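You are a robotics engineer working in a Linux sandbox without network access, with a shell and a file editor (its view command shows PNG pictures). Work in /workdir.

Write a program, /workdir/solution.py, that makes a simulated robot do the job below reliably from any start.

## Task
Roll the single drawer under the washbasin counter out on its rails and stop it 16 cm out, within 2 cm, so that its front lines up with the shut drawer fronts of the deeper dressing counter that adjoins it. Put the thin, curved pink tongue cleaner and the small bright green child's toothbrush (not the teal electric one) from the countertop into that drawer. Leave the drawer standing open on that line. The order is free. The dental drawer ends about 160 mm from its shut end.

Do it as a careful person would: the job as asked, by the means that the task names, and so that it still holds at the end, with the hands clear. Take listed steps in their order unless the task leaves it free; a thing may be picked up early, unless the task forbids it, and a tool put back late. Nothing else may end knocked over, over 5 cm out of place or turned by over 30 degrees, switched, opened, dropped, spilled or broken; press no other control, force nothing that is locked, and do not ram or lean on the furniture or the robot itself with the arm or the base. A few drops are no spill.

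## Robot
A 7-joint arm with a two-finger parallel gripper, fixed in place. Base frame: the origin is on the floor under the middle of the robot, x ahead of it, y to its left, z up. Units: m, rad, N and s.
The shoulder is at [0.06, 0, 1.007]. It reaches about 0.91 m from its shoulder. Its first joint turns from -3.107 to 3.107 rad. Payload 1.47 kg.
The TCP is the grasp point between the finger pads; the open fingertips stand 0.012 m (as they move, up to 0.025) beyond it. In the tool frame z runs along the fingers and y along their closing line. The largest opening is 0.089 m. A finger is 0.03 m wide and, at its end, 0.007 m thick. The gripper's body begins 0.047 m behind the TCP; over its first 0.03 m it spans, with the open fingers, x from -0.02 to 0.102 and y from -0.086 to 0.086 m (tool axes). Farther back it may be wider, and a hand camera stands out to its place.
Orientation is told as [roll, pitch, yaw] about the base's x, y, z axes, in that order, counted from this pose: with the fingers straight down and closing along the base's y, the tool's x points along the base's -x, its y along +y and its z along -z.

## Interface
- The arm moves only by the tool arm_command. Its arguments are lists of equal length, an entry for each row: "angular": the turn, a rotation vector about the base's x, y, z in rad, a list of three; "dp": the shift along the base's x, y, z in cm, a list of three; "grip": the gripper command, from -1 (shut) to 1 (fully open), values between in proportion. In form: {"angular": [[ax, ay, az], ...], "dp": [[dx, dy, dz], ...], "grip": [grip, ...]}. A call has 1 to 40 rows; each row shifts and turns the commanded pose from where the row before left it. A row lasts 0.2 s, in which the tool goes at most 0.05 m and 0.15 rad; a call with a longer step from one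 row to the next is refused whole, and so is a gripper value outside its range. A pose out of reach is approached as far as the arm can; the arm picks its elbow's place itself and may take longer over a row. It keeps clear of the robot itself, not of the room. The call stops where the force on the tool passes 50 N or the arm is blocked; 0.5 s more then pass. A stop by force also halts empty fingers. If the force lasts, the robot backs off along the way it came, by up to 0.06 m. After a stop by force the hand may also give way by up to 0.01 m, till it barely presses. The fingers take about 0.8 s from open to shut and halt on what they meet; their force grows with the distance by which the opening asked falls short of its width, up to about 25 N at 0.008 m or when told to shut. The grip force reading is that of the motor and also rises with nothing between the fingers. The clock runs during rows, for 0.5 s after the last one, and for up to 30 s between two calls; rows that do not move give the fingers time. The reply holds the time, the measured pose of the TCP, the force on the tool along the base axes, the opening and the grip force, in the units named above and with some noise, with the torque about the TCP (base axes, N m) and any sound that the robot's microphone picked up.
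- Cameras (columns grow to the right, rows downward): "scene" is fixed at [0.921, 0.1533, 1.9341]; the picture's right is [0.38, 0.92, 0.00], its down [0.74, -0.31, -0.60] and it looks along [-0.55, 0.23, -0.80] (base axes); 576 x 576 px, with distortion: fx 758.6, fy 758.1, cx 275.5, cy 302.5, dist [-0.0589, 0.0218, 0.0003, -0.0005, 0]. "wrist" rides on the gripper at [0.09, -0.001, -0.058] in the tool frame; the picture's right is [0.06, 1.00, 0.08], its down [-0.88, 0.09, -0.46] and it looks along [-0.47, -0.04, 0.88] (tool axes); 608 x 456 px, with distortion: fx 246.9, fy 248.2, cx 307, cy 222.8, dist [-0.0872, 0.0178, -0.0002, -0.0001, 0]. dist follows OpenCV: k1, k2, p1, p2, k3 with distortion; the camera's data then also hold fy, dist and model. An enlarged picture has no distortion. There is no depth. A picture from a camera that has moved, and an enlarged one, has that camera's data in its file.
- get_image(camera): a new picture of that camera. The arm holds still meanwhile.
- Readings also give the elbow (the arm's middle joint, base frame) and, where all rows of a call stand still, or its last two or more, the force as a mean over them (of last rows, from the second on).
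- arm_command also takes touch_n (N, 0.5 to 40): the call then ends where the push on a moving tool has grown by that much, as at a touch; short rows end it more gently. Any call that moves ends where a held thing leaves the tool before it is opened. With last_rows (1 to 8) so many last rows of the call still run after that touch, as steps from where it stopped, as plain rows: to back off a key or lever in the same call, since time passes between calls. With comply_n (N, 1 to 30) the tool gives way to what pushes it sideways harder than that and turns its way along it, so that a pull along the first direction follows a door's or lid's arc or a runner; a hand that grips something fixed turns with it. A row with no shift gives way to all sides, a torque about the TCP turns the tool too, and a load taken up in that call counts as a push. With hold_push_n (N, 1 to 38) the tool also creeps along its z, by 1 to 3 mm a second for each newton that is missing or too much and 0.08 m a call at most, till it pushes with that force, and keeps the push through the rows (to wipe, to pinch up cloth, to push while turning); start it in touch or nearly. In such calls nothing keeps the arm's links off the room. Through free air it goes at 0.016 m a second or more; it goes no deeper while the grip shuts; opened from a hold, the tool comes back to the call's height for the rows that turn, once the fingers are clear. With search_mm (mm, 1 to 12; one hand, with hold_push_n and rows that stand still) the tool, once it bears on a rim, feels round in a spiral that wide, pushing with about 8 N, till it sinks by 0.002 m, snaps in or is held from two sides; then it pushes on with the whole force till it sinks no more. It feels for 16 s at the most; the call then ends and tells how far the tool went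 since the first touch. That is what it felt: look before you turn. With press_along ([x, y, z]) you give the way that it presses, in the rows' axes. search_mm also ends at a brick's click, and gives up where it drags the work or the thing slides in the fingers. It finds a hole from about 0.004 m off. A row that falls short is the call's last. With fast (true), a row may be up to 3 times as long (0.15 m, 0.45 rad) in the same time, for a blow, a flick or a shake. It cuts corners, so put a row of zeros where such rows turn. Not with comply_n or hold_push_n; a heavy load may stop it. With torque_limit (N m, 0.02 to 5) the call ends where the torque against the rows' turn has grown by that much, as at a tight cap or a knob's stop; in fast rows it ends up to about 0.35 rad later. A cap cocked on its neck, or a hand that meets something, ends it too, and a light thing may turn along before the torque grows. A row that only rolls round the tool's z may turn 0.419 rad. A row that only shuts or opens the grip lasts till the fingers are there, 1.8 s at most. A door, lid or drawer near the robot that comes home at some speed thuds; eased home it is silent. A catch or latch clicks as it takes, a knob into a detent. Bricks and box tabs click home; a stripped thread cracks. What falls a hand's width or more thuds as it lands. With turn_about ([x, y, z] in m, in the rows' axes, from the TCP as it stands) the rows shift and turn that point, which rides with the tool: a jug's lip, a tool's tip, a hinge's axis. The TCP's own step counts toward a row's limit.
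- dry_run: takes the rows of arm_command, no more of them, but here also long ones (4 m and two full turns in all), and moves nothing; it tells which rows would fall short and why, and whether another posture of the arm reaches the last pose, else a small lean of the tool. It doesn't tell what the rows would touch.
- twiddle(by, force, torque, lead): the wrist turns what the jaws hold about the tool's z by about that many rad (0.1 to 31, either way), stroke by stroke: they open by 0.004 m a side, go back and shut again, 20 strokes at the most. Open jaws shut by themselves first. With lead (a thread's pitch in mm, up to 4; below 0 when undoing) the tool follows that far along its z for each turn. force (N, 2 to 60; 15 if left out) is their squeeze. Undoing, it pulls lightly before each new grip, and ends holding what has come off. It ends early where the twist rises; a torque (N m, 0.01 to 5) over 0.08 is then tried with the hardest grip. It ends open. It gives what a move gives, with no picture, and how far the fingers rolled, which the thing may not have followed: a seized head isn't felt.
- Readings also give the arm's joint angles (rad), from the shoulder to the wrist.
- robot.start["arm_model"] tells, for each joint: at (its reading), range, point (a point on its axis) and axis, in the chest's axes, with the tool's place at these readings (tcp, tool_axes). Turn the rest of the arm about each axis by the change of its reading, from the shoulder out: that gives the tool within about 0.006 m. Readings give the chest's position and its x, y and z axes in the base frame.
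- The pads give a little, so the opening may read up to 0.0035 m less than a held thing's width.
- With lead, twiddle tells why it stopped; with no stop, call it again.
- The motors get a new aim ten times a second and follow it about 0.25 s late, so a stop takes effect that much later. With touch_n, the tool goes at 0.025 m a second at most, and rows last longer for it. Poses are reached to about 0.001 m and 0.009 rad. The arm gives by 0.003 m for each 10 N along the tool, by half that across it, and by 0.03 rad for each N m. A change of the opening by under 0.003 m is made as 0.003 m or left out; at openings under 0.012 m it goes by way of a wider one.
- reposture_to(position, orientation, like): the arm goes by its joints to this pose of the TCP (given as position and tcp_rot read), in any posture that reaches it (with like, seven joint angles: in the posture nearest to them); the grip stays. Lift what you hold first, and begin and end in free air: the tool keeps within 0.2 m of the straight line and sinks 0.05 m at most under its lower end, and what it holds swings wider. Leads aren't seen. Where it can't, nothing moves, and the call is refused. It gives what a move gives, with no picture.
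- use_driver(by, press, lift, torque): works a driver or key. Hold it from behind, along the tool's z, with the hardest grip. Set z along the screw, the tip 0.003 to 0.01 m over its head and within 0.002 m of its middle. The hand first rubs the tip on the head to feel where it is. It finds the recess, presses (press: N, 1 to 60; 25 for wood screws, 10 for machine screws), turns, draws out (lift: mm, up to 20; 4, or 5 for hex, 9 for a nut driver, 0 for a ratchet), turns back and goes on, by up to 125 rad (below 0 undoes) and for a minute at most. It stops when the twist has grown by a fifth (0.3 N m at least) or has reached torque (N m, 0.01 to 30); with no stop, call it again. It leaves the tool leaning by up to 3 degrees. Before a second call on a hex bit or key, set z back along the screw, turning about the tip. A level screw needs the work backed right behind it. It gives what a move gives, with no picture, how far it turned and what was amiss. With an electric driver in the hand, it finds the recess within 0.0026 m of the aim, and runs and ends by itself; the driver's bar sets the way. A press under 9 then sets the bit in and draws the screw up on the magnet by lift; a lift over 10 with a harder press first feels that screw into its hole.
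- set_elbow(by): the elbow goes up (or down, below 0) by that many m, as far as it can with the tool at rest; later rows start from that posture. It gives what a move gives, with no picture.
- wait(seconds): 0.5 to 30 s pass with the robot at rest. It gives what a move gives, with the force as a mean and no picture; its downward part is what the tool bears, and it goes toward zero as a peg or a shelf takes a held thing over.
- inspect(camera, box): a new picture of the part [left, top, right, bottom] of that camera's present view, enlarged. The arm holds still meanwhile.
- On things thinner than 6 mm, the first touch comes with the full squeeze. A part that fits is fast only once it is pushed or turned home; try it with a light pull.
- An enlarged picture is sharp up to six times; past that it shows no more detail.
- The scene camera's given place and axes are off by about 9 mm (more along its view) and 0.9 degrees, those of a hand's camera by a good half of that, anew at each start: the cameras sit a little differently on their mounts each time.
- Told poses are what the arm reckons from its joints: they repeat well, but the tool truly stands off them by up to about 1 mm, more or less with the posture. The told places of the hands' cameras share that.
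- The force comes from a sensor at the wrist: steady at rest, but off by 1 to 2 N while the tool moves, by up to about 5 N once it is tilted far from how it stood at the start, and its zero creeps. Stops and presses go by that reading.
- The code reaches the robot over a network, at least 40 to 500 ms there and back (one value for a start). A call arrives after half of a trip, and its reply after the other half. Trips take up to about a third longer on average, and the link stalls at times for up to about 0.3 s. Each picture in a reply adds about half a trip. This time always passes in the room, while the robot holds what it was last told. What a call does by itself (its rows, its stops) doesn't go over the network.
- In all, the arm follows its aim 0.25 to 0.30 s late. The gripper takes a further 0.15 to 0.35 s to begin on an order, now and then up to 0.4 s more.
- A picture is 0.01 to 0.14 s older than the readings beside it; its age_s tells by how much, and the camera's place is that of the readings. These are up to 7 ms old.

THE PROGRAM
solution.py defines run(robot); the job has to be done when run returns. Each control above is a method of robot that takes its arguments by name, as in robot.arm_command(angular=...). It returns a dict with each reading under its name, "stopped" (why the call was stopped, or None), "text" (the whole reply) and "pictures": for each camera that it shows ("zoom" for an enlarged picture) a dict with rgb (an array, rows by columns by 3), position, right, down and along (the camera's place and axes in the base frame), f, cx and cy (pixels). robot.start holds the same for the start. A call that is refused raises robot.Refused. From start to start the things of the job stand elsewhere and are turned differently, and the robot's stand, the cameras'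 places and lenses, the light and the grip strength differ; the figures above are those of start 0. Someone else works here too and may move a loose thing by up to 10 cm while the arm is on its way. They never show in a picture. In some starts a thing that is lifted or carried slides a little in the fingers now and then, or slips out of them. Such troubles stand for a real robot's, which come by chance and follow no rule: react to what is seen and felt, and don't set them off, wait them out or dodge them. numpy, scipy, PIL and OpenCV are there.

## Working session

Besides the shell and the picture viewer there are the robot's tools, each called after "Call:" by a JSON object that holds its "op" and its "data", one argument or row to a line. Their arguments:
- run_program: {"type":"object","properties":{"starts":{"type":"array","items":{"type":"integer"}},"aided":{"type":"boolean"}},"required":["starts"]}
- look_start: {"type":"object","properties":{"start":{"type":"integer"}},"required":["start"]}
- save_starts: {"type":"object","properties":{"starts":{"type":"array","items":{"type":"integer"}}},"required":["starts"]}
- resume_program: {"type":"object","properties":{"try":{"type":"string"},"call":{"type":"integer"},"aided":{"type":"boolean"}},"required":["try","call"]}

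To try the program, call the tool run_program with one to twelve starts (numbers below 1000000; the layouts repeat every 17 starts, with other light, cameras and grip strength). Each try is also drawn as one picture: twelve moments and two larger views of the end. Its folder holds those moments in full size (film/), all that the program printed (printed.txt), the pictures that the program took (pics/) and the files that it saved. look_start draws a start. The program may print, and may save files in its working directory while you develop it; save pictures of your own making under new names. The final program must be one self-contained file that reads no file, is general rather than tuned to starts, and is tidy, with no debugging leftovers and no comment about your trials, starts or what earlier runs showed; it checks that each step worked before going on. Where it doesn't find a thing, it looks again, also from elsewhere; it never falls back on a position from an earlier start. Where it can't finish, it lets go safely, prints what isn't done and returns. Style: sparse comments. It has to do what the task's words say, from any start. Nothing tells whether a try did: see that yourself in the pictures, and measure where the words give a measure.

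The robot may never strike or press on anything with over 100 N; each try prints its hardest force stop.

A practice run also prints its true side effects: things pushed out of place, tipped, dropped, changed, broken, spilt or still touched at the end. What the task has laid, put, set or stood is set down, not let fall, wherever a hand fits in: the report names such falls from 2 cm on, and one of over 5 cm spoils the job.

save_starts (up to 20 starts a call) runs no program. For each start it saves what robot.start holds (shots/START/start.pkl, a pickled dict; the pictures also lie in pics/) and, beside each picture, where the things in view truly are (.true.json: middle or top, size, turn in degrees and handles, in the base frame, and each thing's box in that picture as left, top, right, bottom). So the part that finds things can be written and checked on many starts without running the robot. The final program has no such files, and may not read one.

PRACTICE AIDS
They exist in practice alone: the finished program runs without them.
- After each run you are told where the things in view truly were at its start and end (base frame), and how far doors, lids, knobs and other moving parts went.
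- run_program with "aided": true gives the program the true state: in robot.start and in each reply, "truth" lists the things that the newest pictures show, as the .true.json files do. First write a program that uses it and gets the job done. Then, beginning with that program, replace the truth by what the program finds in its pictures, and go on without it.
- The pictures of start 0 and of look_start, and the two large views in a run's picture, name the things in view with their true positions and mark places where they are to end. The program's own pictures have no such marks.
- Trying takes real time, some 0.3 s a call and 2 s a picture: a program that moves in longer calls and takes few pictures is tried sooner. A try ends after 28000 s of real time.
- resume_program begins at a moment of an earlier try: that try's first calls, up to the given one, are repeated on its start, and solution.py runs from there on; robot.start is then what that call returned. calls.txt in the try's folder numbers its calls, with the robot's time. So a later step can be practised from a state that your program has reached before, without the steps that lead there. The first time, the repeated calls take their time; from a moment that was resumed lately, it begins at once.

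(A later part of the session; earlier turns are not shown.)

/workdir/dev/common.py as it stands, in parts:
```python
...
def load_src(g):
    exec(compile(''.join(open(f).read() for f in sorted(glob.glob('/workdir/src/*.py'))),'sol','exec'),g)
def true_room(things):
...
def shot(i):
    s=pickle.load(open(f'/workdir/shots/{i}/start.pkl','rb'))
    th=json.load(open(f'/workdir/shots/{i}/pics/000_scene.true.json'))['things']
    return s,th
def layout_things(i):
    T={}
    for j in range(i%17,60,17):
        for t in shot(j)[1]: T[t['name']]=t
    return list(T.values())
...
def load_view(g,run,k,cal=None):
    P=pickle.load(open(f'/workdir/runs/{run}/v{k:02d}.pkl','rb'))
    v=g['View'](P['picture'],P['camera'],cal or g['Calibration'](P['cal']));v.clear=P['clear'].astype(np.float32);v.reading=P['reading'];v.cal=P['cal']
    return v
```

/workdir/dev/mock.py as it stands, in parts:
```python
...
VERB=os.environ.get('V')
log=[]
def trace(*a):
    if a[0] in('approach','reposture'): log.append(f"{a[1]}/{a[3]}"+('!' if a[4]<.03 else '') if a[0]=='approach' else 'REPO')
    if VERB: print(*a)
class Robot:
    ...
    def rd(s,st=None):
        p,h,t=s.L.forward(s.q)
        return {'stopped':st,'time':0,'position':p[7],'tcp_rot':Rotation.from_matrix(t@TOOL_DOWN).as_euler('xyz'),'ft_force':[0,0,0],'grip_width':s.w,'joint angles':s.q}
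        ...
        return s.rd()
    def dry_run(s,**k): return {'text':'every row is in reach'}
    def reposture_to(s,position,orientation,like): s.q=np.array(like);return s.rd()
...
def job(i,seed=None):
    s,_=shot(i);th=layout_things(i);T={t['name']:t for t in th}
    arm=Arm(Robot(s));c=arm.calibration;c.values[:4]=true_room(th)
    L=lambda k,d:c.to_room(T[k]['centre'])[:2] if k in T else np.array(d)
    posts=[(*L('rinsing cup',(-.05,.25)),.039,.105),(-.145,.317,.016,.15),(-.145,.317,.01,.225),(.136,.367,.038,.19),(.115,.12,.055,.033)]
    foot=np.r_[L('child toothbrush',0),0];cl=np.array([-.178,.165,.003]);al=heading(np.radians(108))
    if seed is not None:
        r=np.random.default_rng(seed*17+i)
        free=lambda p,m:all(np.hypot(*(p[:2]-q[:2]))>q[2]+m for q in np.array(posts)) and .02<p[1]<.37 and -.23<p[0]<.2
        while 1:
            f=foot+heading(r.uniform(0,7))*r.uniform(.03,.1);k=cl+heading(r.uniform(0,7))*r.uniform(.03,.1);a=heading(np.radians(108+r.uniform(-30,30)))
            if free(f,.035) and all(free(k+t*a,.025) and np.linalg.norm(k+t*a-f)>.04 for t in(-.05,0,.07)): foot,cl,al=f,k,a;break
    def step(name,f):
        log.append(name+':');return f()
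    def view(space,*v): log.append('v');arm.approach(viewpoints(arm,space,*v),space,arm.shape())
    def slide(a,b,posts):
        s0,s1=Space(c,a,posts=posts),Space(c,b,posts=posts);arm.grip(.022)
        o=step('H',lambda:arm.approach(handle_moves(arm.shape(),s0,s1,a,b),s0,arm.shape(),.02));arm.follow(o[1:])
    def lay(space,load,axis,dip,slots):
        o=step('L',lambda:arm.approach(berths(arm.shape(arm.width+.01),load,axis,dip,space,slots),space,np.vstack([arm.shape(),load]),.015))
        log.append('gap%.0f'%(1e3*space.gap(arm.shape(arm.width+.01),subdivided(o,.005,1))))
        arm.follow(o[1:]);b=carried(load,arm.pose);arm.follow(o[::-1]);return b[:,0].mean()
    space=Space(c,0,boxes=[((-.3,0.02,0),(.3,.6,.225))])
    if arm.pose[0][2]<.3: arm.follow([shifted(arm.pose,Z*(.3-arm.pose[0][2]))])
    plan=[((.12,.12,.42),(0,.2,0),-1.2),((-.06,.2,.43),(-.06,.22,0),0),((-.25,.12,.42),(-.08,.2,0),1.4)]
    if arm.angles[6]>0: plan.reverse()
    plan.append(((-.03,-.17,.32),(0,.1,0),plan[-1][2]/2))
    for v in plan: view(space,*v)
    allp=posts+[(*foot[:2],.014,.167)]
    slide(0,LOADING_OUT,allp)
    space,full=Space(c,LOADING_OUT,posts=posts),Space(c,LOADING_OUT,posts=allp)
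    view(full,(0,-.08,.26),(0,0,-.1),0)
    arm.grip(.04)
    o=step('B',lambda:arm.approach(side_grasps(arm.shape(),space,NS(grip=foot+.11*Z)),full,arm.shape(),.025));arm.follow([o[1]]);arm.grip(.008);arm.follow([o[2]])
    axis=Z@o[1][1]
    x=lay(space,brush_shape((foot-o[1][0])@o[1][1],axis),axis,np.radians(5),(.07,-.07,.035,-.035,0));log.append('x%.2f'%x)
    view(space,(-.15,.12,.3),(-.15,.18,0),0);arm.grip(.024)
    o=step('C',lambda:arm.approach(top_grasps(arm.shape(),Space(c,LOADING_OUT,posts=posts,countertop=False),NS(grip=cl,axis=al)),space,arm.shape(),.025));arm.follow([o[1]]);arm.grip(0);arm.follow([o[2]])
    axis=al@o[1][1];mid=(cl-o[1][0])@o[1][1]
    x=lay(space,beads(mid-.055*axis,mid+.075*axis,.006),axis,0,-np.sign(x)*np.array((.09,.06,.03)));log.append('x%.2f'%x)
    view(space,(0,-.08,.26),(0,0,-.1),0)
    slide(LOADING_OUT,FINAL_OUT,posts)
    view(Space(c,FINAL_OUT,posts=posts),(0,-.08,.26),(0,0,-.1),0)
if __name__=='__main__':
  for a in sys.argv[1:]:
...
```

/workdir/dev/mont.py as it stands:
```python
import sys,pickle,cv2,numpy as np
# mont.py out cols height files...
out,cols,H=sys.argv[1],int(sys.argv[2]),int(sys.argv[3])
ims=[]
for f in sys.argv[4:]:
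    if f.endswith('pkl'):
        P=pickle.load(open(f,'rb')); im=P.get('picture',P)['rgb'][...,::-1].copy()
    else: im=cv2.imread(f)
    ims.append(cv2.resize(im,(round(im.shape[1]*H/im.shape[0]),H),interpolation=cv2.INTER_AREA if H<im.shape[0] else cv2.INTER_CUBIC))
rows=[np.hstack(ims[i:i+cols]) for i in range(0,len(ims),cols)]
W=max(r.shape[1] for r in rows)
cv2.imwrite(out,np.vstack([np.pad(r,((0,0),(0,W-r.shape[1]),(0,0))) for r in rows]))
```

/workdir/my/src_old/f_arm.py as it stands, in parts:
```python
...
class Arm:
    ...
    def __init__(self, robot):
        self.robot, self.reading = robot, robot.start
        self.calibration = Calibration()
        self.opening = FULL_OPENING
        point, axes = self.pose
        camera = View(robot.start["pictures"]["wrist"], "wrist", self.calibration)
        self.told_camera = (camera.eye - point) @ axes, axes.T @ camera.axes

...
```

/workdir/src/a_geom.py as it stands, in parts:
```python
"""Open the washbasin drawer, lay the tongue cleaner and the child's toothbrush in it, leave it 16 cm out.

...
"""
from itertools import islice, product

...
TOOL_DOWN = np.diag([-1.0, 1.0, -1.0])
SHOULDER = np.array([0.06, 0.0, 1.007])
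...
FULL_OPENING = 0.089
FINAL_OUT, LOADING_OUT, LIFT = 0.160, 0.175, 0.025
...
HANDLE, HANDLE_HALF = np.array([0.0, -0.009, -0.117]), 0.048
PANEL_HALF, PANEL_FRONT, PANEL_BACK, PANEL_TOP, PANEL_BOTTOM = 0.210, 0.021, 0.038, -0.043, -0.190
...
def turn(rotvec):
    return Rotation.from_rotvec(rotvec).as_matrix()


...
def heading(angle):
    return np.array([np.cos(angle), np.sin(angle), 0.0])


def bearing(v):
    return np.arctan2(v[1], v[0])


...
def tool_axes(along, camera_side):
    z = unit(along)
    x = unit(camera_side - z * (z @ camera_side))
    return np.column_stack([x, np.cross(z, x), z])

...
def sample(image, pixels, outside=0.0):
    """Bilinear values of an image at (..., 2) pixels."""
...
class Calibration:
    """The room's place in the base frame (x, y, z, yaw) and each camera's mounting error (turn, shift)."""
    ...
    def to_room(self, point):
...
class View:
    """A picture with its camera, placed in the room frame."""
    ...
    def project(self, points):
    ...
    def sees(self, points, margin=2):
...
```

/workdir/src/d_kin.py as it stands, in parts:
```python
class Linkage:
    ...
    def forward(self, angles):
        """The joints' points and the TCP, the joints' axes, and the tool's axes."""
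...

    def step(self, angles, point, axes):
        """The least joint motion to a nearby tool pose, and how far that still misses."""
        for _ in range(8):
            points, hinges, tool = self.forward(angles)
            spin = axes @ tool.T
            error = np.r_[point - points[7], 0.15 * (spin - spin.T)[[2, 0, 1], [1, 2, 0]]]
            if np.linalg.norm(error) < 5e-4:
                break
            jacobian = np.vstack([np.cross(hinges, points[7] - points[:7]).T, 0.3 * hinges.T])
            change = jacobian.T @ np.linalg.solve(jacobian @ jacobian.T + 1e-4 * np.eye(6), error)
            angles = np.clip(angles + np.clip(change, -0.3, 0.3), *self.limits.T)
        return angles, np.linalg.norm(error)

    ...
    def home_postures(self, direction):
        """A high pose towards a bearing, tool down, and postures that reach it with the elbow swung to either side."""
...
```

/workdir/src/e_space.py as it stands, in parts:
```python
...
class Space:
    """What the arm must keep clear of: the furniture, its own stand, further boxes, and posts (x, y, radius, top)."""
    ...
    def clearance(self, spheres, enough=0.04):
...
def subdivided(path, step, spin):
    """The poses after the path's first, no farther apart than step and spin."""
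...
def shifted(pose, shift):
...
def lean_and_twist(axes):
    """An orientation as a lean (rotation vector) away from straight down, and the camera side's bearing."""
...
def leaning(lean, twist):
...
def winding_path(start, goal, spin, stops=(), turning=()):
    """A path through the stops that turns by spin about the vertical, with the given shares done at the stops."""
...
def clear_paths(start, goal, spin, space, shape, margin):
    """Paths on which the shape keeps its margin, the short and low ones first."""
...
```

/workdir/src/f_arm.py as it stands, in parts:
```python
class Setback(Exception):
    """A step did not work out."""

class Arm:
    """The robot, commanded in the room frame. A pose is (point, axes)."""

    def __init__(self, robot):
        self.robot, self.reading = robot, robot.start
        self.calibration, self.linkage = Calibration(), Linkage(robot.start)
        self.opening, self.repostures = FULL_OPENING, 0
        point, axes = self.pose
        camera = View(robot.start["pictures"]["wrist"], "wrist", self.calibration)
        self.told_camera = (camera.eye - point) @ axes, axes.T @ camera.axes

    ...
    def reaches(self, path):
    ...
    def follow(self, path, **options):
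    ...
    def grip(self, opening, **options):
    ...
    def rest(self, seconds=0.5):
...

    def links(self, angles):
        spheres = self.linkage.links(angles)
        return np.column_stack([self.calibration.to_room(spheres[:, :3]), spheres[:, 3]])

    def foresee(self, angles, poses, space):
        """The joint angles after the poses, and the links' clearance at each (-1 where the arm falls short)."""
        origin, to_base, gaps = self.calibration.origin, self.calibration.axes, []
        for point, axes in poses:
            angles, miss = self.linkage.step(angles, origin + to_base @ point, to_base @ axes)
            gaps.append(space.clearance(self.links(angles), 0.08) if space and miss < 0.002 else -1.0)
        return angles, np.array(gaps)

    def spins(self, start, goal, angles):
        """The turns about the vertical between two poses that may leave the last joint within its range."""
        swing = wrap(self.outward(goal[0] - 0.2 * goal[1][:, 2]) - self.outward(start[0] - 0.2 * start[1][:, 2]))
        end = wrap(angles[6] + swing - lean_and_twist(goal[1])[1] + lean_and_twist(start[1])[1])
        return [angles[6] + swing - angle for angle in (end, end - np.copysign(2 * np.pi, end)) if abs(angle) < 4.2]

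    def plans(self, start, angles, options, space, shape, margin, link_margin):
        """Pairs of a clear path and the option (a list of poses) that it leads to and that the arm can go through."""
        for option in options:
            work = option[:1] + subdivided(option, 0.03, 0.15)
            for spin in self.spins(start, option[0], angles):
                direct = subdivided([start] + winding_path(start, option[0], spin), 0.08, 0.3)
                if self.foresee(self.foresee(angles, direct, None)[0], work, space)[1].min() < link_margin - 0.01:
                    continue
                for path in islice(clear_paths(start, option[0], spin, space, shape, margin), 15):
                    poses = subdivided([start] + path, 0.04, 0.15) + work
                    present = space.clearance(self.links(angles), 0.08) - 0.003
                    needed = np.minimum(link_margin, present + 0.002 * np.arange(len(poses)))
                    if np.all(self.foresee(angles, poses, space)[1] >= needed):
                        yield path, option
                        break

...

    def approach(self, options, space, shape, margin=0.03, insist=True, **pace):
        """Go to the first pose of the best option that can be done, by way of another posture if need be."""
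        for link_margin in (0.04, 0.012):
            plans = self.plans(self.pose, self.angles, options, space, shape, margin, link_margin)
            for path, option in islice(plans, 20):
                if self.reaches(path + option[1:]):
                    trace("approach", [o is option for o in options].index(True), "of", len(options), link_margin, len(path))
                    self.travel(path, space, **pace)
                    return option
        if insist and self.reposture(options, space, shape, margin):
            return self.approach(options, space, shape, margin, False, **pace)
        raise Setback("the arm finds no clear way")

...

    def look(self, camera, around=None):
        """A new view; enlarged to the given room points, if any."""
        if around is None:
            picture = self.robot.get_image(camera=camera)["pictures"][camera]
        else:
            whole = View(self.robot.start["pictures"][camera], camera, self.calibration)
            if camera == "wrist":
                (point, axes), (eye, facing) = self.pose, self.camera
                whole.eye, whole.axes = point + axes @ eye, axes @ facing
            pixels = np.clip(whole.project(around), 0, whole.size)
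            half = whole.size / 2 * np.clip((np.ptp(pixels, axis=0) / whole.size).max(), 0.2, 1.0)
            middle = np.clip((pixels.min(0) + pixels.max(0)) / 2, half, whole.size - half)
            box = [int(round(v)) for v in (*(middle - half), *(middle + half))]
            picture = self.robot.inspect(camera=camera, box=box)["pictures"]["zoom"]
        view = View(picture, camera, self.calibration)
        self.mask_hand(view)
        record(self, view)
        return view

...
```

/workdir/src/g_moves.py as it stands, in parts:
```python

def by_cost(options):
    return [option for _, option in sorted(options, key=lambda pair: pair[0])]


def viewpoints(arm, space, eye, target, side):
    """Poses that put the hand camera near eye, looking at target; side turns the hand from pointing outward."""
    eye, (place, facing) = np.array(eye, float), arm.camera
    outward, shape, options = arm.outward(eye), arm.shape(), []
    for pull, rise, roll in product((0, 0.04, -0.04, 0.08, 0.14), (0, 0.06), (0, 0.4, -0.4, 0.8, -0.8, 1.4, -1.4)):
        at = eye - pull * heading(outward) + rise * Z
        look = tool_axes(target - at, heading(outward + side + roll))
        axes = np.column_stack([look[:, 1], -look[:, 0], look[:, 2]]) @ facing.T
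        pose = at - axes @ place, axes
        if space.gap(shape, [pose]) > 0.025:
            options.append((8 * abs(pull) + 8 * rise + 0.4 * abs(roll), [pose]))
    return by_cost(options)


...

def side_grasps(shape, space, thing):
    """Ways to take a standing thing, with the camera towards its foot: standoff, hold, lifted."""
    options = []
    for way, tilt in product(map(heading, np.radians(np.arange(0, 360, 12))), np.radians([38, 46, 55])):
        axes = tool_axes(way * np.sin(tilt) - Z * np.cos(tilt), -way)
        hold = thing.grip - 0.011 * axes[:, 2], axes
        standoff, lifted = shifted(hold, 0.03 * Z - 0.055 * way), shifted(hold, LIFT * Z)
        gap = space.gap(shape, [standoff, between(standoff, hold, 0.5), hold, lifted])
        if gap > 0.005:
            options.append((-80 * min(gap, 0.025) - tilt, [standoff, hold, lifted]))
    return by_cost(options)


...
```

```bash
cd /workdir && export OMP_NUM_THREADS=1; V=1 python dev/mock.py 11 | sed -e 's/off \[[^]]*\]//' -e 's/F \[.*//' | cut -c1-140 | tail -50; grep -n "" runs/010_start12/trace.txt | sed -n 1,3p | cut -c1-200; python - <<'E'
import pickle,sys
sys.path.insert(0,'dev')
from common import *
load_src(globals())
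for k in (3,4,5):
    P=pickle.load(open(f'runs/010_start12/v0{k}.pkl','rb'));c=Calibration(P['cal'])
    print([(t['name'],c.to_room(t['centre']).round(3)) for t in P['reading'].get('truth',[]) if t['name'] in('rinsing cup','child toothbrush','electric toothbrush')])
E
```

```text
move t=0.0 [0.1553 0.1882 0.1163]  q [ 1.14  1.21 -1.18  1.55  0.57  0.32 -2.43] 
move t=0.0 [0.1553 0.1882 0.1413]  q [ 1.15  1.17 -1.21  1.54  0.55  0.36 -2.45] 
dry 15 every row is in reach
approach 0 of 22 0.012 7
move t=0.0 [ 0.0376 -0.076   0.0664]  q [ 1.85  1.47 -1.62  2.33  1.23  1.07  0.48] 
move t=0.0 [ 0.0376 -0.058  -0.1296]  q [ 1.73  1.66 -1.17  2.15  1.6   0.82  0.56] 
move t=0.0 [ 0.0376 -0.076   0.0664]  q [ 1.85  1.46 -1.62  2.33  1.22  1.06  0.48] 
dry 3 every row is in reach
approach 1 of 70 0.04 3
move t=0.0 [-0.0268 -0.0027  0.116 ]  q [ 1.9   1.17 -1.72  2.28  1.34  1.05 -0.32] 
move t=0.0 [-0.0728  0.0496  0.1515]  q [ 1.91  0.99 -1.73  2.21  1.48  1.05 -0.91] 
move t=0.0 [-0.1123  0.0945  0.1818]  q [ 1.92  0.9  -1.69  2.17  1.7   1.02 -1.45] 
move t=0.0 [-0.128   0.1125  0.194 ]  q [ 1.9   0.86 -1.67  2.14  1.77  1.05 -1.67] 
move t=0.0 [-0.128   0.1125  0.194 ]  q [ 1.9   0.86 -1.67  2.14  1.77  1.05 -1.67] 
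dry 3 every row is in reach
approach 0 of 58 0.04 1
move t=0.0 [-0.178   0.165   0.0849]  q [ 1.38  1.19 -1.38  1.25  1.15  1.52 -0.81] 
move t=0.0 [-0.178   0.165   0.0249]  q [ 1.39  1.26 -1.33  1.31  1.21  1.43 -0.84] 
move t=0.0 [-0.178   0.165   0.0249]  q [ 1.39  1.26 -1.33  1.31  1.21  1.43 -0.84] 
move t=0.0 [-0.178   0.165   0.0499]  q [ 1.39  1.23 -1.35  1.29  1.18  1.46 -0.83] 
dry 10 every row is in reach
approach 1 of 15 0.04 2
move t=0.0 [-0.1131 -0.0284  0.0573]  q [ 1.92  1.22 -1.67  2.24  1.32  1.38  0.26] 
move t=0.0 [-0.1001 -0.067   0.0587]  q [ 1.99  1.24 -1.73  2.38  1.34  1.38  0.49] 
move t=0.0 [-0.1    -0.049  -0.1373]  q [ 1.8   1.42 -1.2   2.26  1.82  1.14  0.39] 
move t=0.0 [-0.1    -0.067   0.0587]  q [ 2.    1.23 -1.73  2.38  1.33  1.37  0.49] 
dry 3 every row is in reach
approach 5 of 70 0.04 3
move t=0.0 [-0.0708 -0.0712  0.0814]  q [ 1.99  1.13 -1.8   2.48  1.42  1.29 -0.15] 
move t=0.0 [-0.0415 -0.0754  0.1041]  q [ 1.96  1.03 -1.88  2.54  1.49  1.28 -0.8 ] 
move t=0.0 [-0.0123 -0.0796  0.1268]  q [ 1.88  0.91 -1.95  2.55  1.55  1.31 -1.46] 
move t=0.0 [ 0.017  -0.0838  0.1494]  q [ 1.79  0.79 -2.    2.55  1.6   1.37 -2.1 ] 
move t=0.0 [ 0.0228 -0.0846  0.154 ]  q [ 1.75  0.75 -2.    2.54  1.6   1.39 -2.22] 
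move t=0.0 [ 0.0228 -0.0846  0.154 ]  q [ 1.75  0.75 -2.    2.54  1.6   1.39 -2.22] 
dry 13 every row is in reach
approach 1 of 42 0.04 9
move t=0.0 [ 0.0691 -0.1625  0.184 ]  q [ 1.64  0.69 -2.2   2.53  1.37  1.53 -2.21] 
move t=0.0 [ 0.0603 -0.1695  0.184 ]  q [ 1.66  0.78 -2.24  2.58  1.4   1.57 -1.58] 
move t=0.0 [ 0.0529 -0.1754  0.184 ]  q [ 1.68  0.85 -2.26  2.63  1.43  1.6  -1.05] 
move t=0.0 [ 0.0456 -0.1813  0.184 ]  q [ 1.69  0.92 -2.29  2.67  1.45  1.63 -0.51] 
move t=0.0 [ 0.0382 -0.1872  0.184 ]  q [ 1.71  0.99 -2.32  2.72  1.46  1.65  0.03] 
move t=0.0 [ 0.0309 -0.193   0.184 ]  q [ 1.73  1.05 -2.35  2.76  1.48  1.67  0.57] 
move t=0.0 [ 0.0236 -0.1989  0.184 ]  q [ 1.75  1.12 -2.37  2.81  1.48  1.69  1.12] 
move t=0.0 [ 0.0162 -0.2048  0.184 ]  q [ 1.78  1.19 -2.4   2.85  1.49  1.71  1.67] 
move t=0.0 [ 0.0089 -0.2107  0.184 ]  q [ 1.8   1.26 -2.43  2.9   1.5   1.73  2.22] 
move t=0.0 [ 0.0015 -0.2165  0.184 ]  q [ 1.82  1.33 -2.46  2.94  1.5   1.75  2.78] 
move t=0.0 [-0.     -0.2177  0.0477]  q [ 1.8   1.11 -1.89  3.09  2.01  1.56  2.56] 
move t=0.0 [ 0.     -0.2177 -0.0887]  q [ 1.14  0.95 -1.05  2.92  2.46  1.58  2.1 ] 
move t=0.0 [-0.     -0.1989 -0.0919]  q [ 1.15  0.92 -1.03  2.88  2.49  1.51  2.12] 
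11 FAIL the arm finds no clear way v0/70 v0/70 v0/70 v0/70 H:0/36 v0/70 B:2/44 L:0/22! gap7 x0.07 v1/70 C:0/58 L:1/15 gap7 x-0.09 v5/70 H:1/
1:room [ 0.4649  0.381   0.7955 -0.1007] shoulder [-0.3646 -0.4197  0.2115]
2:picture 1 scene
3:dry 4 every row is in reach
[('child toothbrush', array([-0.102,  0.334,  0.082])), ('rinsing cup', array([-0.039,  0.22 ,  0.05 ])), ('electric toothbrush', array([-0.194,  0.342,  0.072]))]
[('child toothbrush', array([-0.102,  0.334,  0.082])), ('rinsing cup', array([-0.039,  0.22 ,  0.05 ])), ('electric toothbrush', array([-0.194,  0.342,  0.072]))]
[('child toothbrush', array([-0.102,  0.334,  0.082])), ('rinsing cup', array([-0.039,  0.22 ,  0.05 ]))]
```

```bash
cd /workdir && python - <<'E'
s=open('src/d_kin.py').read()
s=s.replace('''            jacobian = np.vstack([np.cross(hinges, points[7] - points[:7]).T, 0.3 * hinges.T])
''','''            jacobian = self.jacobian(points, hinges)
''')
s=s.replace('''    def step(self''','''    @staticmethod
    def jacobian(points, hinges):
        return np.vstack([np.cross(hinges, points[7] - points[:7]).T, 0.3 * hinges.T])

    def step(self''')
s=s.replace('''    def links(self''','''    def elbow_rise(self, angles):
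        """The postures and elbow heights on the way to the highest elbow, with the tool at rest."""
        points, hinges, tool = self.forward(angles)
        tcp, height = points[7], -np.inf
        while points[3, 2] > height + 0.002:
            height = points[3, 2]
            yield angles, height
            idle = np.linalg.svd(self.jacobian(points, hinges))[2][-1]
            rise = idle[:3] @ np.cross(hinges[:3], points[3] - points[:3])[:, 2]
            angles = self.step(angles + np.copysign(0.1, rise) * idle, tcp, tool)[0]
            if np.abs(self.limits - angles[:, None]).min() < 0.15:
                return
            points, hinges, _ = self.forward(angles)

    def links(self''')
open('src/d_kin.py','w').write(s)

s=open('src/f_arm.py').read()
s=s.replace('''    def approach(self''','''    def raise_elbow(self, space):
        way = takewhile(lambda stage: space.clearance(self.links(stage[0])) > 0.03, self.linkage.elbow_rise(self.angles))
        heights = [height for _, height in way]
        if self.pose[0][2] > 0.03 and heights and heights[-1] - heights[0] > 0.04:
            self.reading = self.robot.set_elbow(by=float(min(heights[-1] - heights[0], 0.3)))
            trace("elbow", heights[-1] - heights[0], np.round(self.reading["joint angles"], 2), self.reading["text"][:200])

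    def approach(self''')
s=s.replace('''        for link_margin in (0.04, 0.012):
''','''        self.raise_elbow(space)
        for link_margin in (0.035, 0.012):
''')
s=s.replace('''        if around is None:
            picture = self.robot.get_image(camera=camera)["pictures"][camera]
''','''        if around is None:
            picture = keep(self.robot.get_image(camera=camera))["pictures"][camera]
''')
open('src/f_arm.py','w').write(s)
s=open('src/a_geom.py').read()
s=s.replace("import islice, product","import islice, product, takewhile")
s=s.replace("from itertools","from collections import namedtuple\nfrom itertools")
open('src/a_geom.py','w').write(s)

s=open('src/g_moves.py').read()
a=s.index('def viewpoints');b=s.index('def side_grasps')
s=s[:a]+'''def viewpoints(arm, space, eye, target, side=None):
    """Poses that put the hand camera near eye, looking at target; side turns the hand from pointing outward."""
    eye, (place, facing) = np.array(eye, float), arm.camera
    outward, shape, options = arm.outward(eye), arm.shape(), []
    side = np.clip(-arm.angles[6], -1.5, 1.5) if side is None else side
    for (pull, rise), roll in product(((0, 0), (0.04, 0), (-0.04, 0.03), (0, 0.07), (0.08, 0.03), (0.14, 0), (0.03, 0.15)),
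                                      (0, 0.5, -0.5, 1.1, -1.1, 2.0, -2.0)):
        at = eye - pull * heading(outward) + rise * Z
        look = tool_axes(target - at, heading(outward + side + roll))
        axes = np.column_stack([look[:, 1], -look[:, 0], look[:, 2]]) @ facing.T
        pose = at - axes @ place, axes
        if space.gap(shape, [pose]) > 0.025:
            options.append((8 * abs(pull) + 8 * rise + 0.4 * abs(roll), [pose]))
    return by_cost(options)


def handle_pose(out, tilt, slant, side):
    axes = turn(X * tilt) @ turn(Y * slant) @ tool_axes(-Z, side * X)
    return HANDLE - out * Y - (0.009 + 0.006 * abs(slant)) * axes[:, 2], axes


def handle_pulls(shape, space_at, start, end):
    """Ways to pull the drawer by its handle to end, or at least till its front can be taken.

    Each is standoff, hold, off the catch, rolled, withdrawn.
    """
    options, tilt = [], np.radians(50)
    for out, last, slant, side in product((end, 0.125), np.radians([50, 43, 36]),
                                          np.radians([0, 15, -15, 30, -30, 42, -42]), (1, -1)):
        hold, rolled = handle_pose(start, tilt, slant, side), handle_pose(out, last, slant, side)
        standoff, withdrawn = shifted(hold, -0.06 * hold[1][:, 2]), shifted(rolled, -0.03 * rolled[1][:, 2])
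        gap = min(space_at(start).gap(shape, [standoff, hold]), space_at(out).gap(shape, [rolled, withdrawn]))
        if gap > 0.002:
            loose = shifted(hold, min(start - 0.05, 0) * Y)
            cost = 8 * (end - out) + abs(slant) + 0.5 * (tilt - last) - 60 * gap
            options.append((cost, [standoff, hold, loose, rolled, withdrawn, shifted(withdrawn, 0.15 * Z)]))
    return by_cost(options)


def front_shifts(shape, space_at, start, end):
    """Ways to roll the open drawer by the top of its front panel: standoff, hold, rolled, withdrawn."""
    options = []
    for x, tilt, slant, side in product((0, -0.08, 0.08, -0.15), np.radians([0, 8]), np.radians([0, 20, -20]), (1, -1)):
        axes = turn(X * tilt) @ turn(Y * slant) @ tool_axes(-Z, side * X)
        hold = np.array([x, (PANEL_FRONT + PANEL_BACK) / 2 - start, PANEL_TOP - 0.008]) - 0.013 * axes[:, 2], axes
        rolled = shifted(hold, (start - end) * Y)
        poses = [shifted(hold, 0.06 * Z), hold, rolled, shifted(rolled, 0.06 * Z)]
        gap = min(space_at(start).gap(shape, poses[:2]), space_at(end).gap(shape, poses[2:]))
        if gap > 0.004:
            options.append((2 * abs(x) + 3 * tilt + abs(slant) - 60 * gap, poses))
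    return by_cost(options)


'''+s[b:]
open('src/g_moves.py','w').write(s)

s=open('dev/mock.py').read()
a=s.index("    def slide(");b=s.index("    def lay(")
s=s[:a]+'''    def slide(a,b,posts):
        at=lambda o:Space(c,o,posts=posts)
        if a<.1:
            arm.grip(.022);o=step('H',lambda:arm.approach(handle_pulls(arm.shape(),at,a,b),at(a),arm.shape(),.02));arm.follow(o[1:-1])
            a=a+o[1][0][1]-o[3][0][1];view(at(a),(0,-.07,.26),(0,0,-.1))
        if abs(a-b)>.005:
            arm.grip(.036);o=step('P',lambda:arm.approach(front_shifts(arm.shape(),at,a,b),at(a),arm.shape(),.02));arm.follow(o[1:]);view(at(b),(0,-.07,.26),(0,0,-.1))
'''+s[b:]
s=s.replace("    view(full,(0,-.08,.26),(0,0,-.1),0)\n","").replace("    view(Space(c,FINAL_OUT,posts=posts),(0,-.08,.26),(0,0,-.1),0)\n","").replace("(0,-.08,.26),(0,0,-.1),0)","(0,-.07,.26),(0,0,-.1))")
s=s.replace("    def dry_run","    def set_elbow(s,by):\n        w=list(s.L.elbow_rise(s.q));s.q=[q for q,h in w if h<=w[0][1]+by+1e-6][-1];return dict(s.rd(),text='')\n    def dry_run")
s=s.replace("    foot=np.r_[L(","    if i==12: posts[:3]=[(-.039,.22,.039,.105),(-.194,.342,.016,.15),(-.194,.342,.01,.225)]\n    foot=np.r_[L(")
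s=s.replace("    if VERB:","    if a[0]=='elbow': log.append('e')\n    if VERB:")
open('dev/mock.py','w').write(s)
E
cat > dev/m.sh <<'E'
export OMP_NUM_THREADS=1; cd /workdir; S=$1
(python dev/mock.py $(for i in 0 2 4 6 8 10 12 14 16; do echo $i$S; done) > /tmp/m1 2>&1 & python dev/mock.py $(for i in 1 3 5 7 9 11 13 15; do echo $i$S; done) > /tmp/m2 2>&1; wait); cat /tmp/m1 /tmp/m2 | sort -n | sed -e 's#v0/[0-9]* #v#g'
E
bash dev/m.sh
```

```text
0 ok v1/49 vvvH:e 0/72 vB:2/66 L:0/22! gap7 x0.07 vC:0/48 L:1/15 gap7 x-0.09 vP:0/46 v2s
1 ok vvvvH:2/54 v5/49 B:e 2/6 REPO 0/14 L:14/22 gap6 x-0.04 vC:0/52 L:1/12 gap7 x0.09 vP:e 0/46 v4s
2 ok vv1/48 vvH:e 0/72 vB:0/39 L:2/22 gap6 x0.07 vC:0/52 L:1/15 gap7 x-0.09 vP:0/46 v2s
3 ok v1/49 vvvH:0/69 vB:0/23 L:5/22 gap6 x-0.07 vC:0/48 L:1/13 gap7 x0.09 vP:0/46 v2s
4 ok v1/49 vvvH:0/72 vB:0/77 L:2/22 gap6 x0.07 vC:0/50 L:1/15 gap7 x-0.09 vP:0/46 v1s
5 ok vvvvH:9/60 v1/49 B:2/6 REPO 0/13 L:14/22 gap6 x-0.03 vC:0/48 L:1/15 gap7 x0.09 vP:2/46 v3s
6 ok ve 1/49 vvvH:0/72 vB:0/89 L:e 2/22 gap6 x0.07 vC:0/50 L:1/14 gap7 x-0.09 vP:0/46 v1s
7 ok v1/49 vvvH:0/72 vB:0/21 L:2/22 gap6 x0.07 vC:2/54 L:0/12! gap7 x-0.09 vP:0/46 v2s
8 ok v4/49 vvvH:0/72 vB:0/78 L:2/22 gap6 x0.07 vC:0/58 L:1/14 gap7 x-0.09 vP:0/46 v1s
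9 ok v1/49 vvvH:0/72 vB:1/90 L:2/22 gap6 x0.07 vC:0/50 L:1/15 gap7 x-0.09 vP:0/46 v1s
10 ok v1/49 vvvH:0/72 vB:0/81 L:2/22 gap6 x0.07 vC:0/48 L:1/15 gap7 x-0.09 vP:0/46 v1s
11 ok ve 0/49 vvvH:0/72 v0/49! B:0/44 L:0/22! gap7 x0.07 ve 0/49 C:3/58 L:2/18 gap6 x-0.09 v2/49 P:0/46 v2/49 11s
12 ok v1/49 vvvH:0/72 vB:1/12 L:2/22 gap6 x0.07 vC:0/57 L:1/12 gap7 x-0.09 vP:0/46 v2s
13 FAIL the arm finds no clear way vvv2/49 vH:6/56 vB:1/46 L: 5s
14 ok v1/49 vvvH:0/72 vB:0/43 L:0/22! gap7 x0.07 vC:31/56 L:2/12 gap8 x-0.09 vP:0/46 v2/49 5s
15 ok v4/49 vvvH:0/72 vB:0/6 REPO 0/69 L:2/22 gap6 x0.07 vC:0/56 L:1/15 gap7 x-0.09 vP:0/46 v3s
16 FAIL the arm finds no clear way vvv5/49 vH:0/6 REPO 16/60 v36/48 P:36/46 v16/48 B:0/24 L:1/22! gap4 x0.07 v1/49 C:2/6! REPO 41/50 L: 28s
```

```bash
cd /workdir && export OMP_NUM_THREADS=1; for i in 13 16; do V=1 python dev/mock.py $i | sed -e 's/off \[[^]]*\]//' -e 's/F \[.*//' -e 's/move t=0.0//' | grep -v "^dry" | awk '/^ \[/{last=$0;next}{if(last)print last;last="";print}' | cut -c1-120 | tail -22; done; grep -o "move t=[0-9.]* \[[^]]*\]\|q \[[^]]*\]" runs/010_start16/trace.txt | paste - - | sed -n '4,9p'
```

```text
 [ 0.2723 -0.2707  0.3003]  q [ 1.37 -0.72 -0.95  1.91 -0.57  1.68 -2.65] 
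approach 0 of 49 0.035 4
 [0.0486 0.131  0.3316]  q [ 1.24  0.57 -0.71  1.    0.09  1.41  1.34] 
approach 0 of 49 0.035 2
 [-0.0587  0.1599  0.3232]  q [ 1.27  0.25 -0.43  1.57  0.08  0.72  0.02] 
approach 2 of 49 0.035 2
 [-0.172   0.1196  0.3366]  q [ 1.21  0.27 -0.21  1.38  0.16  1.06 -1.1 ] 
approach 0 of 49 0.035 1
 [ 0.0111 -0.1271  0.2226]  q [ 1.34 -1.04 -0.73  3.    0.61 -0.03 -1.86] 
approach 6 of 56 0.035 3
 [ 0.0105 -0.214  -0.0918]  q [ 1.7  -1.73 -2.18  3.01  0.52 -0.84 -0.8 ] 
approach 0 of 49 0.035 6
 [ 0.03   -0.083   0.1505]  q [ 2.46 -1.51 -1.08  2.31  1.72 -1.18 -3.  ] 
approach 1 of 46 0.035 5
 [0.184  0.1277 0.1413]  q [ 3.03 -1.58 -1.31  1.63  0.7  -1.43  1.14] 
13 FAIL the arm finds no clear way v0/49 v0/49 v2/49 v0/49 H:6/56 v0/49 B:1/46 L: 5s
 [ 0.0469 -0.0727  0.3662]  q [ 0.55 -0.15  0.65  1.62  0.09  1.64 -0.08] 
reposture [ 1.2808 -0.1199  0.0003  1.6257 -0.0006  1.6356  0.0014]
approach 16 of 60 0.035 4
 [-0.     -0.1606 -0.0885]  q [ 1.22  0.46  0.5   2.56 -1.96  0.86  1.23] 
approach 36 of 48 0.035 1
 [ 0.0749 -0.1763  0.1578]  q [ 1.29 -0.87  0.    2.98 -2.69  0.04  2.7 ] 
approach 36 of 46 0.035 4
 [-0.0755 -0.1472  0.0211]  q [ 1.33  0.36  0.17  2.03 -2.9  -0.42  2.11] 
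approach 16 of 48 0.035 1
 [ 0.0331 -0.0786  0.1631]  q [ 0.66 -0.06  0.29  2.28 -2.27 -0.6   1.52] 
approach 0 of 24 0.035 5
 [0.0855 0.2923 0.1413]  q [ 1.41  1.04 -0.72  0.87 -3.01 -0.51  0.59] 
approach 1 of 22 0.012 4
 [ 0.0376 -0.07    0.0663]  q [ 1.99  0.94 -0.81  1.39 -2.99 -1.27 -0.96] 
approach 1 of 49 0.035 4
 [-0.1168  0.112   0.2031]  q [ 1.54  1.02 -1.1   0.8  -1.76 -1.24  1.99] 
approach 2 of 6 0.012 1
 [ 0.0469 -0.0727  0.3662]  q [ 2.76  0.3  -2.05  1.7  -2.3  -1.26  1.82] 
reposture [-0.1494 -0.3883  1.1131  1.6104  0.349   1.7013 -0.2998]
approach 41 of 50 0.035 4
 [-0.1653  0.1538  0.058 ]  q [-1.22 -0.96  2.31  1.42  1.19  0.71 -0.28] 
16 FAIL the arm finds no clear way v0/49 v0/46 v5/49 v0/43 H:0/6 REPO 16/60 v36/48 P:36/46 v16/48 B:0/24 L:1/22! gap4 x0
move t=18.5 [ 0.0169 -0.1027  0.2592]	q [ 0.78 -0.6   0.47  2.45  0.56  0.84 -2.04]
move t=23.5 [-0.018  -0.0615 -0.0734]	q [ 1.31  0.61  0.38  2.24 -1.69  1.04  0.93]
move t=27.4 [-0.0035 -0.0172 -0.1103]	q [ 1.27  0.74  0.31  2.14 -1.8   1.01  0.95]
move t=28.9 [-0.0037 -0.0175 -0.1104]	q [ 1.27  0.74  0.31  2.14 -1.79  1.01  0.94]
move t=32.1 [-0.004  -0.0655 -0.1102]	q [ 1.32  0.71  0.35  2.23 -1.75  1.07  1.01]
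move t=35.3 [-0.0044 -0.1913 -0.1101]	q [ 1.47  0.68  0.5   2.39 -1.57  1.21  1.19]
```

```bash
cd /workdir && python - <<'E'
s=open('src/f_arm.py').read()
a=s.index('    def foresee(');b=s.index('    def spins(')
s=s[:a]+'''    def foresee(self, angles, poses):
        """The joint angles at each of the poses; the list ends where the arm falls short."""
        origin, to_base, postures = self.calibration.origin, self.calibration.axes, []
        for point, axes in poses:
            angles, miss = self.linkage.step(angles, origin + to_base @ point, to_base @ axes)
            if miss > 0.002:
                break
            postures.append(angles)
        return postures

    def link_gaps(self, postures, space):
        return np.array([space.clearance(self.links(angles), 0.08) for angles in postures])

    def effort(self, angles, path, space, step, spin):
        """How cramped the arm gets along a path: 0 when at ease, infinite when it cannot be done."""
        poses = subdivided(path, step, spin)
        postures = self.foresee(angles, poses)
        if len(postures) < len(poses):
            return np.inf
        gaps = self.link_gaps([angles] + postures, space)
        if np.any(gaps < np.minimum(0.012, gaps[0] - 0.005 + 0.002 * np.arange(len(gaps)))):
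            return np.inf
        strains = self.linkage.strain([angles] + postures) + (np.maximum(0.05 - gaps, 0) / 0.03) ** 2
        return 0.5 * (strains.max() - strains[0]) + 0.5 * strains[-3:].mean()

'''+s[b:]
a=s.index('    def plans(');b=s.index('    def look(')
s=s[:a]+'''    def plans(self, start, angles, options, space, shape, margin):
        """Clear ways to the options, which are pairs of a cost and a list of poses; the cheapest first."""
        ranked = []
        for cost, poses in sorted(options, key=lambda option: option[0]):
            if sum(total < cost for total, *_ in ranked) >= 20:
                break
            for spin in self.spins(start, poses[0], angles):
                direct = [start] + winding_path(start, poses[0], spin)
                way = subdivided(direct, 0.08, 0.3)
                postures = self.foresee(angles, way)
                if len(postures) == len(way):
                    effort = self.effort(postures[-1], poses[:1] + poses, space, 0.04, 0.2)
                    gap = space.clearance(self.links(postures[-1]), 0.05)
                    effort += 0.5 * (self.linkage.strain(postures)[len(way) // 2:].max() + ((0.05 - gap) / 0.03) ** 2)
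                    if np.isfinite(effort) and gap > 0.012:
                        ranked.append((cost + effort, cost, poses, spin))
        for total, cost, poses, spin in sorted(ranked, key=lambda entry: entry[0])[:30]:
            best = None
            for path in islice(clear_paths(start, poses[0], spin, space, shape, margin), 15):
                plan = Plan(cost + self.effort(angles, [start] + path + poses[1:], space, 0.04, 0.15), path, poses)
                best = plan if best is None or plan.cost < best.cost - 0.2 else best
                if best.cost < total + 0.4:
                    break
            if best and np.isfinite(best.cost):
                yield best

    def best_plan(self, options, space, shape, margin):
        plans = self.plans(self.pose, self.angles, options, space, shape, margin)
        while few := list(islice(plans, 3)):
            for plan in sorted(few, key=lambda plan: plan.cost):
                if self.reaches(plan.path + plan.poses[1:]):
                    return plan
        return Plan(np.inf, None, None)

    def travel(self, path, space, step=0.04, spin=0.13):
        """Follow a planned path; where the links come close to something, check their real place bit by bit."""
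        poses = subdivided([self.pose] + path, 0.9 * step, 0.9 * spin)
        while poses:
            present, *gaps = self.link_gaps([self.angles] + self.foresee(self.angles, poses), space)
            count = max(5, np.argmax(np.r_[gaps, 0] < 0.07))
            if min(gaps[:count], default=present) < min(0.004, present - 0.005):
                raise Setback("the arm has no room on this way")
            self.follow(poses[:count], step=step, spin=spin)
            poses = poses[count:]

    def raise_elbow(self, space):
        way = takewhile(lambda stage: space.clearance(self.links(stage[0])) > 0.03, self.linkage.elbow_rise(self.angles))
        heights = [height for _, height in way]
        if self.pose[0][2] > 0.03 and heights and heights[-1] - heights[0] > 0.03:
            self.reading = self.robot.set_elbow(by=float(min(heights[-1] - heights[0], 0.3)))
            trace("elbow", heights[-1] - heights[0], np.round(self.reading["joint angles"], 2), self.reading["text"][:200])

    def approach(self, options, space, shape, margin=0.03, **pace):
        """Go to the first pose of the best option, by way of a fresh posture where that helps; returns its poses."""
        if not options:
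            raise Setback("there is no room for the hand")
        self.raise_elbow(space)
        plan = self.best_plan(options, space, shape, margin)
        if plan.cost > min(cost for cost, _ in options) + 1.5 and self.reposture(options, space, shape, plan.cost - 1):
            plan = self.best_plan(options, space, shape, margin)
        if plan.path is None:
            raise Setback("the arm finds no clear way")
        trace("approach", plan.cost - min(cost for cost, _ in options), len(options), len(plan.path))
        self.travel(plan.path, space, **pace)
        return plan.poses

    def reposture(self, options, space, shape, cost):
        """Take up a high posture, if there is one from which an option costs less than this."""
        (point, axes), postures = self.linkage.home_postures(bearing(self.calibration.origin - SHOULDER))
        home = self.calibration.to_room(point), self.calibration.axes.T @ axes
        for angles in postures:
            plans = islice(self.plans(home, angles, options, space, shape, 0.02), 3)
            if any(plan.cost < cost for plan in plans):
                twist = lean_and_twist(self.pose[1])[1]
                aloft = [(rank, [(home[0] + ahead * heading(self.outward(home[0])), facing)]) for ahead in (0, 0.08)
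                         for rank, facing in enumerate((home[1], leaning(0 * Z, twist), self.pose[1]))]
                way = self.best_plan(aloft, space, shape, 0.02).path
                if way is None:
                    return False
                self.travel(way, space)
                trace("reposture", angles)
                try:
                    self.reading = self.robot.reposture_to(
                        position=point.tolist(), like=angles.tolist(),
                        orientation=Rotation.from_matrix(axes @ TOOL_DOWN).as_euler("xyz").tolist())
                except self.robot.Refused as refusal:
                    trace("refused", refusal)
                return True
        return False

'''+s[b:]
s=s.replace('''class Arm:''','''Plan = namedtuple("Plan", "cost path poses")


class Arm:''')
s=s.replace("self.opening, self.repostures = FULL_OPENING, 0","self.opening = FULL_OPENING")
open('src/f_arm.py','w').write(s)

s=open('src/d_kin.py').read()
s=s.replace('''    def elbow_rise(''','''    @staticmethod
    def strain(postures):
        """How far each posture lies outside the range in which the arm is at ease."""
        low, high = np.array([[-2.7, -1.0, -2.5, 0.8, -2.2, 0.45, -2.75], [2.7, 1.7, 2.5, 2.5, 2.2, 2.6, 2.75]])
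        excess = np.maximum(np.maximum(low - postures, postures - high), 0) / 0.35
        return np.minimum(excess ** 2, 3 + 0.3 * excess).sum(-1)

    def elbow_rise(''')
open('src/d_kin.py','w').write(s)

s=open('src/g_moves.py').read()
s=s.replace("return by_cost(options)","return options")
a=s.index('def by_cost');b=s.index('def viewpoints')
s=s[:a]+s[b:]
open('src/g_moves.py','w').write(s)
s=open('dev/mock.py').read()
s=s.replace('''f"{a[1]}/{a[3]}"+('!' if a[4]<.03 else '')''','''"%.1f"%a[1]''')
open('dev/mock.py','w').write(s)
E
sed -i 's#s\#v0/\[0-9\]\* \#v\#g#s\#v0.[0-4] \#v\#g#' dev/m.sh; bash dev/m.sh
```

```text
0 ok vvvvH:0.2 vB:0.0 L:0.5 gap6 x-0.07 vC:0.0 L:0.1 gap7 x0.09 vP:e 0.0 v3s
1 ok vvvvH:1.6 v0.7 B:0.1 L:0.9 gap5 x0.07 vC:0.0 L:0.5 gap7 x-0.09 vP:0.2 v11s
2 ok vvvvH:0.1 vB:0.0 L:0.5 gap6 x-0.07 vC:0.0 L:e 0.3 gap7 x0.06 vP:0.0 v3s
3 ok vvvvH:0.4 vB:0.2 L:0.6 gap5 x0.07 vC:0.0 L:0.3 gap7 x-0.09 vP:0.0 v3s
4 ok vvvvH:0.2 vB:0.0 L:e 0.5 gap4 x0.07 vC:0.0 L:0.2 gap7 x-0.09 vP:0.0 v3s
5 ok vvvv0.6 H:REPO 2.0 v1.6 P:e 0.3 vB:e 0.1 L:0.7 gap4 x-0.07 ve 0.2 C:0.0 L:0.2 gap7 x0.09 vP:0.5 v13s
6 ok ve 0.2 vvvH:0.3 v0.6 B:0.0 L:0.5 gap4 x0.07 vC:0.0 L:0.3 gap7 x-0.09 vP:0.0 v3s
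7 ok vvvvH:0.1 vB:0.0 L:0.4 gap4 x0.07 vC:0.0 L:0.3 gap7 x-0.09 vP:0.0 v3s
8 ok vvvvH:0.0 vB:0.0 L:0.5 gap6 x-0.07 vC:0.0 L:0.1 gap7 x0.09 vP:0.0 v3s
9 ok vvvvH:0.2 vB:0.0 L:0.4 gap6 x0.07 vC:0.0 L:0.2 gap7 x-0.09 vP:0.0 v3s
10 ok vvvvH:0.0 vB:0.0 L:0.6 gap6 x-0.07 vC:0.0 L:0.1 gap7 x0.09 vP:0.0 v3s
11 ok ve 0.0 vvvH:0.7 vB:0.0 L:0.4 gap6 x0.07 vC:0.0 L:e 0.6 gap7 x-0.09 vP:0.0 v4s
12 ok vvvvH:0.0 vB:0.2 L:1.1 gap5 x-0.07 vC:0.0 L:0.1 gap7 x0.09 vP:0.0 v3s
13 ok ve 0.0 vvvH:1.7 vP:0.0 vB:0.1 L:0.7 gap4 x-0.07 vC:0.0 L:0.2 gap7 x0.09 vP:0.1 v12s
14 ok vvvvH:0.1 vB:0.0 L:0.5 gap6 x-0.07 vC:0.0 L:0.1 gap7 x0.09 vP:0.0 v3s
15 ok vvvvH:REPO 0.0 vB:0.0 L:0.2 gap6 x0.07 vC:0.0 L:e 0.3 gap7 x-0.09 vP:0.0 v4s
16 ok vvvvH:0.9 vB:e 0.0 L:0.9 gap7 x0.07 vC:0.2 L:0.1 gap6 x-0.09 ve 0.4 P:1.2 v4s
```

```bash
cd /workdir && cat > dev/t.py <<'E'
from common import *
load_src(globals())
import collections
S=collections.defaultdict(list);W=[]
def add(v,T,c):
    top=np.stack(np.meshgrid(np.linspace(-.23,.2,30),np.linspace(.01,.4,30),[0.]),-1).reshape(-1,3);top=top[v.sees(top)]
    if len(top)<100:return
    px=sample(v.rgb,v.project(top));b=px.sum(1);w=np.median(px[b>=np.median(b)],0);W.append(w)
    L=np.log((v.rgb+8)/(w+8));F=np.dstack([L[...,0]-L[...,1],L[...,2]-L[...,1],L[...,1]])
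    for k,z in (('child toothbrush',.035),('electric toothbrush',.04),('sponge',.03),('rinsing cup',.07),('mouthwash bottle',.12),('hand soap pump bottle',.03)):
        if k in T:
            p=c.to_room(T[k]['centre']);p[2]=z
            if v.sees(p[None])[0]: S[k].append(sample(F,v.project(p[None]))[0])
    for k,p in(('basin',(-.3,.25,0)),('dress',(.26,0,0))):
        if v.sees(np.array([p]))[0]:S[k].append(sample(F,v.project(np.array([p])))[0])
    if 'tongue cleaner' in T:
        p=c.to_room(T['tongue cleaner']['centre'])+np.outer(np.linspace(-.03,.03,80),X);p[:,2]=.003
        if v.sees(p).all(): f=sample(F,v.project(p));S['cleaner '+v.camera].append(f[f[:,0].argmax()])
    f=sample(F,v.project(top));S['counter'].extend(f[::20])
for i in range(60):
    s,th=shot(i);c=Calibration();c.values[:4]=true_room(th);add(View(s['pictures']['scene'],'scene',c),{t['name']:t for t in th},c)
print('white',np.percentile(W,[0,10,50,90,100],0).T);W.clear()
for r in (0,5,12,16):
    for k in range(2,6):
        v=load_view(globals(),f'010_start{r}',k);add(v,{t['name']:t for t in layout_things(r)},Calibration(v.cal))
print(np.array(W).round().astype(int).tolist())
for k,f in S.items(): print(k.ljust(22),len(f),*np.percentile(f,[5,25,50,75,95],0).T.round(2))
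print(shot(0)[1][[t['name'] for t in shot(0)[1]].index('tongue cleaner')])
print(shot(0)[1][[t['name'] for t in shot(0)[1]].index('child toothbrush')])
E
python dev/t.py; python dev/mont.py my/a.png 3 400 runs/010_start16/v2[1-6].pkl
```

```text
white [[173.8177 200.229  223.9278 251.3438 254.972 ]
 [156.6145 178.3415 203.9761 223.4738 249.0243]
 [134.448  154.8065 172.7435 193.4694 220.7348]]
[[246, 229, 193], [226, 209, 176], [227, 209, 175], [222, 206, 173], [204, 178, 159], [196, 173, 155], [212, 188, 168], [201, 177, 158], [249, 209, 163], [255, 222, 173], [254, 218, 169], [246, 208, 161], [225, 218, 174], [196, 190, 151], [231, 223, 178], [215, 208, 165]]
child toothbrush       75 [-0.59 -0.53 -0.44 -0.09  0.01] [-1.21 -1.02 -0.76 -0.1  -0.  ] [-0.67 -0.52 -0.41 -0.24 -0.05]
electric toothbrush    26 [-0.61 -0.51 -0.4  -0.13 -0.02] [-0.04 -0.01  0.02  0.06  0.08] [-0.8  -0.68 -0.62 -0.46 -0.2 ]
basin                  76 [0.02 0.04 0.05 0.06 0.09] [-0.14 -0.11 -0.1  -0.08 -0.06] [-0.33 -0.17 -0.11 -0.07  0.01]
dress                  72 [0.02 0.03 0.04 0.05 0.08] [-0.13 -0.1  -0.08 -0.05 -0.04] [-0.27 -0.2  -0.17 -0.13 -0.09]
cleaner scene          60 [0.11 0.19 0.22 0.25 0.28] [-0.24 -0.19 -0.15 -0.11 -0.07] [-0.82 -0.67 -0.58 -0.49 -0.38]
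counter                3384 [-0.1  -0.01  0.    0.01  0.07] [-0.2  -0.01 -0.    0.    0.01] [-0.52 -0.16 -0.04  0.    0.04]
sponge                 35 [0.07 0.1  0.11 0.12 0.17] [-1.09 -0.95 -0.8  -0.73 -0.62] [-0.41 -0.29 -0.25 -0.2  -0.16]
rinsing cup            37 [-0.14 -0.12 -0.1  -0.06 -0.05] [-0.07 -0.04 -0.03 -0.01  0.04] [-1.15 -0.73 -0.34 -0.2  -0.09]
hand soap pump bottle  1 [0.01 0.01 0.01 0.01 0.01] [-0.15 -0.15 -0.15 -0.15 -0.15] [-0.17 -0.17 -0.17 -0.17 -0.17]
mouthwash bottle       4 [-0.71 -0.7  -0.68 -0.67 -0.65] [0.05 0.05 0.06 0.07 0.08] [-0.47 -0.43 -0.4  -0.4  -0.4 ]
cleaner wrist          16 [0.17 0.18 0.23 0.25 0.27] [-0.2  -0.19 -0.17 -0.15 -0.11] [-0.67 -0.56 -0.52 -0.46 -0.4 ]
{'name': 'tongue cleaner', 'centre': [0.199, 0.633, 0.804], 'size': [0.014, 0.068, 0.12], 'yaw': -148.0, 'tilt': 96, 'foot_top_z': [0.785, 0.824], 'box': [342, 270, 388, 316]}
{'name': 'child toothbrush', 'centre': [0.3, 0.644, 0.881], 'size': [0.034, 0.021, 0.166], 'yaw': 64.0, 'tilt': 0, 'foot_top_z': [0.798, 0.964], 'box': [386, 277, 412, 338]}
```

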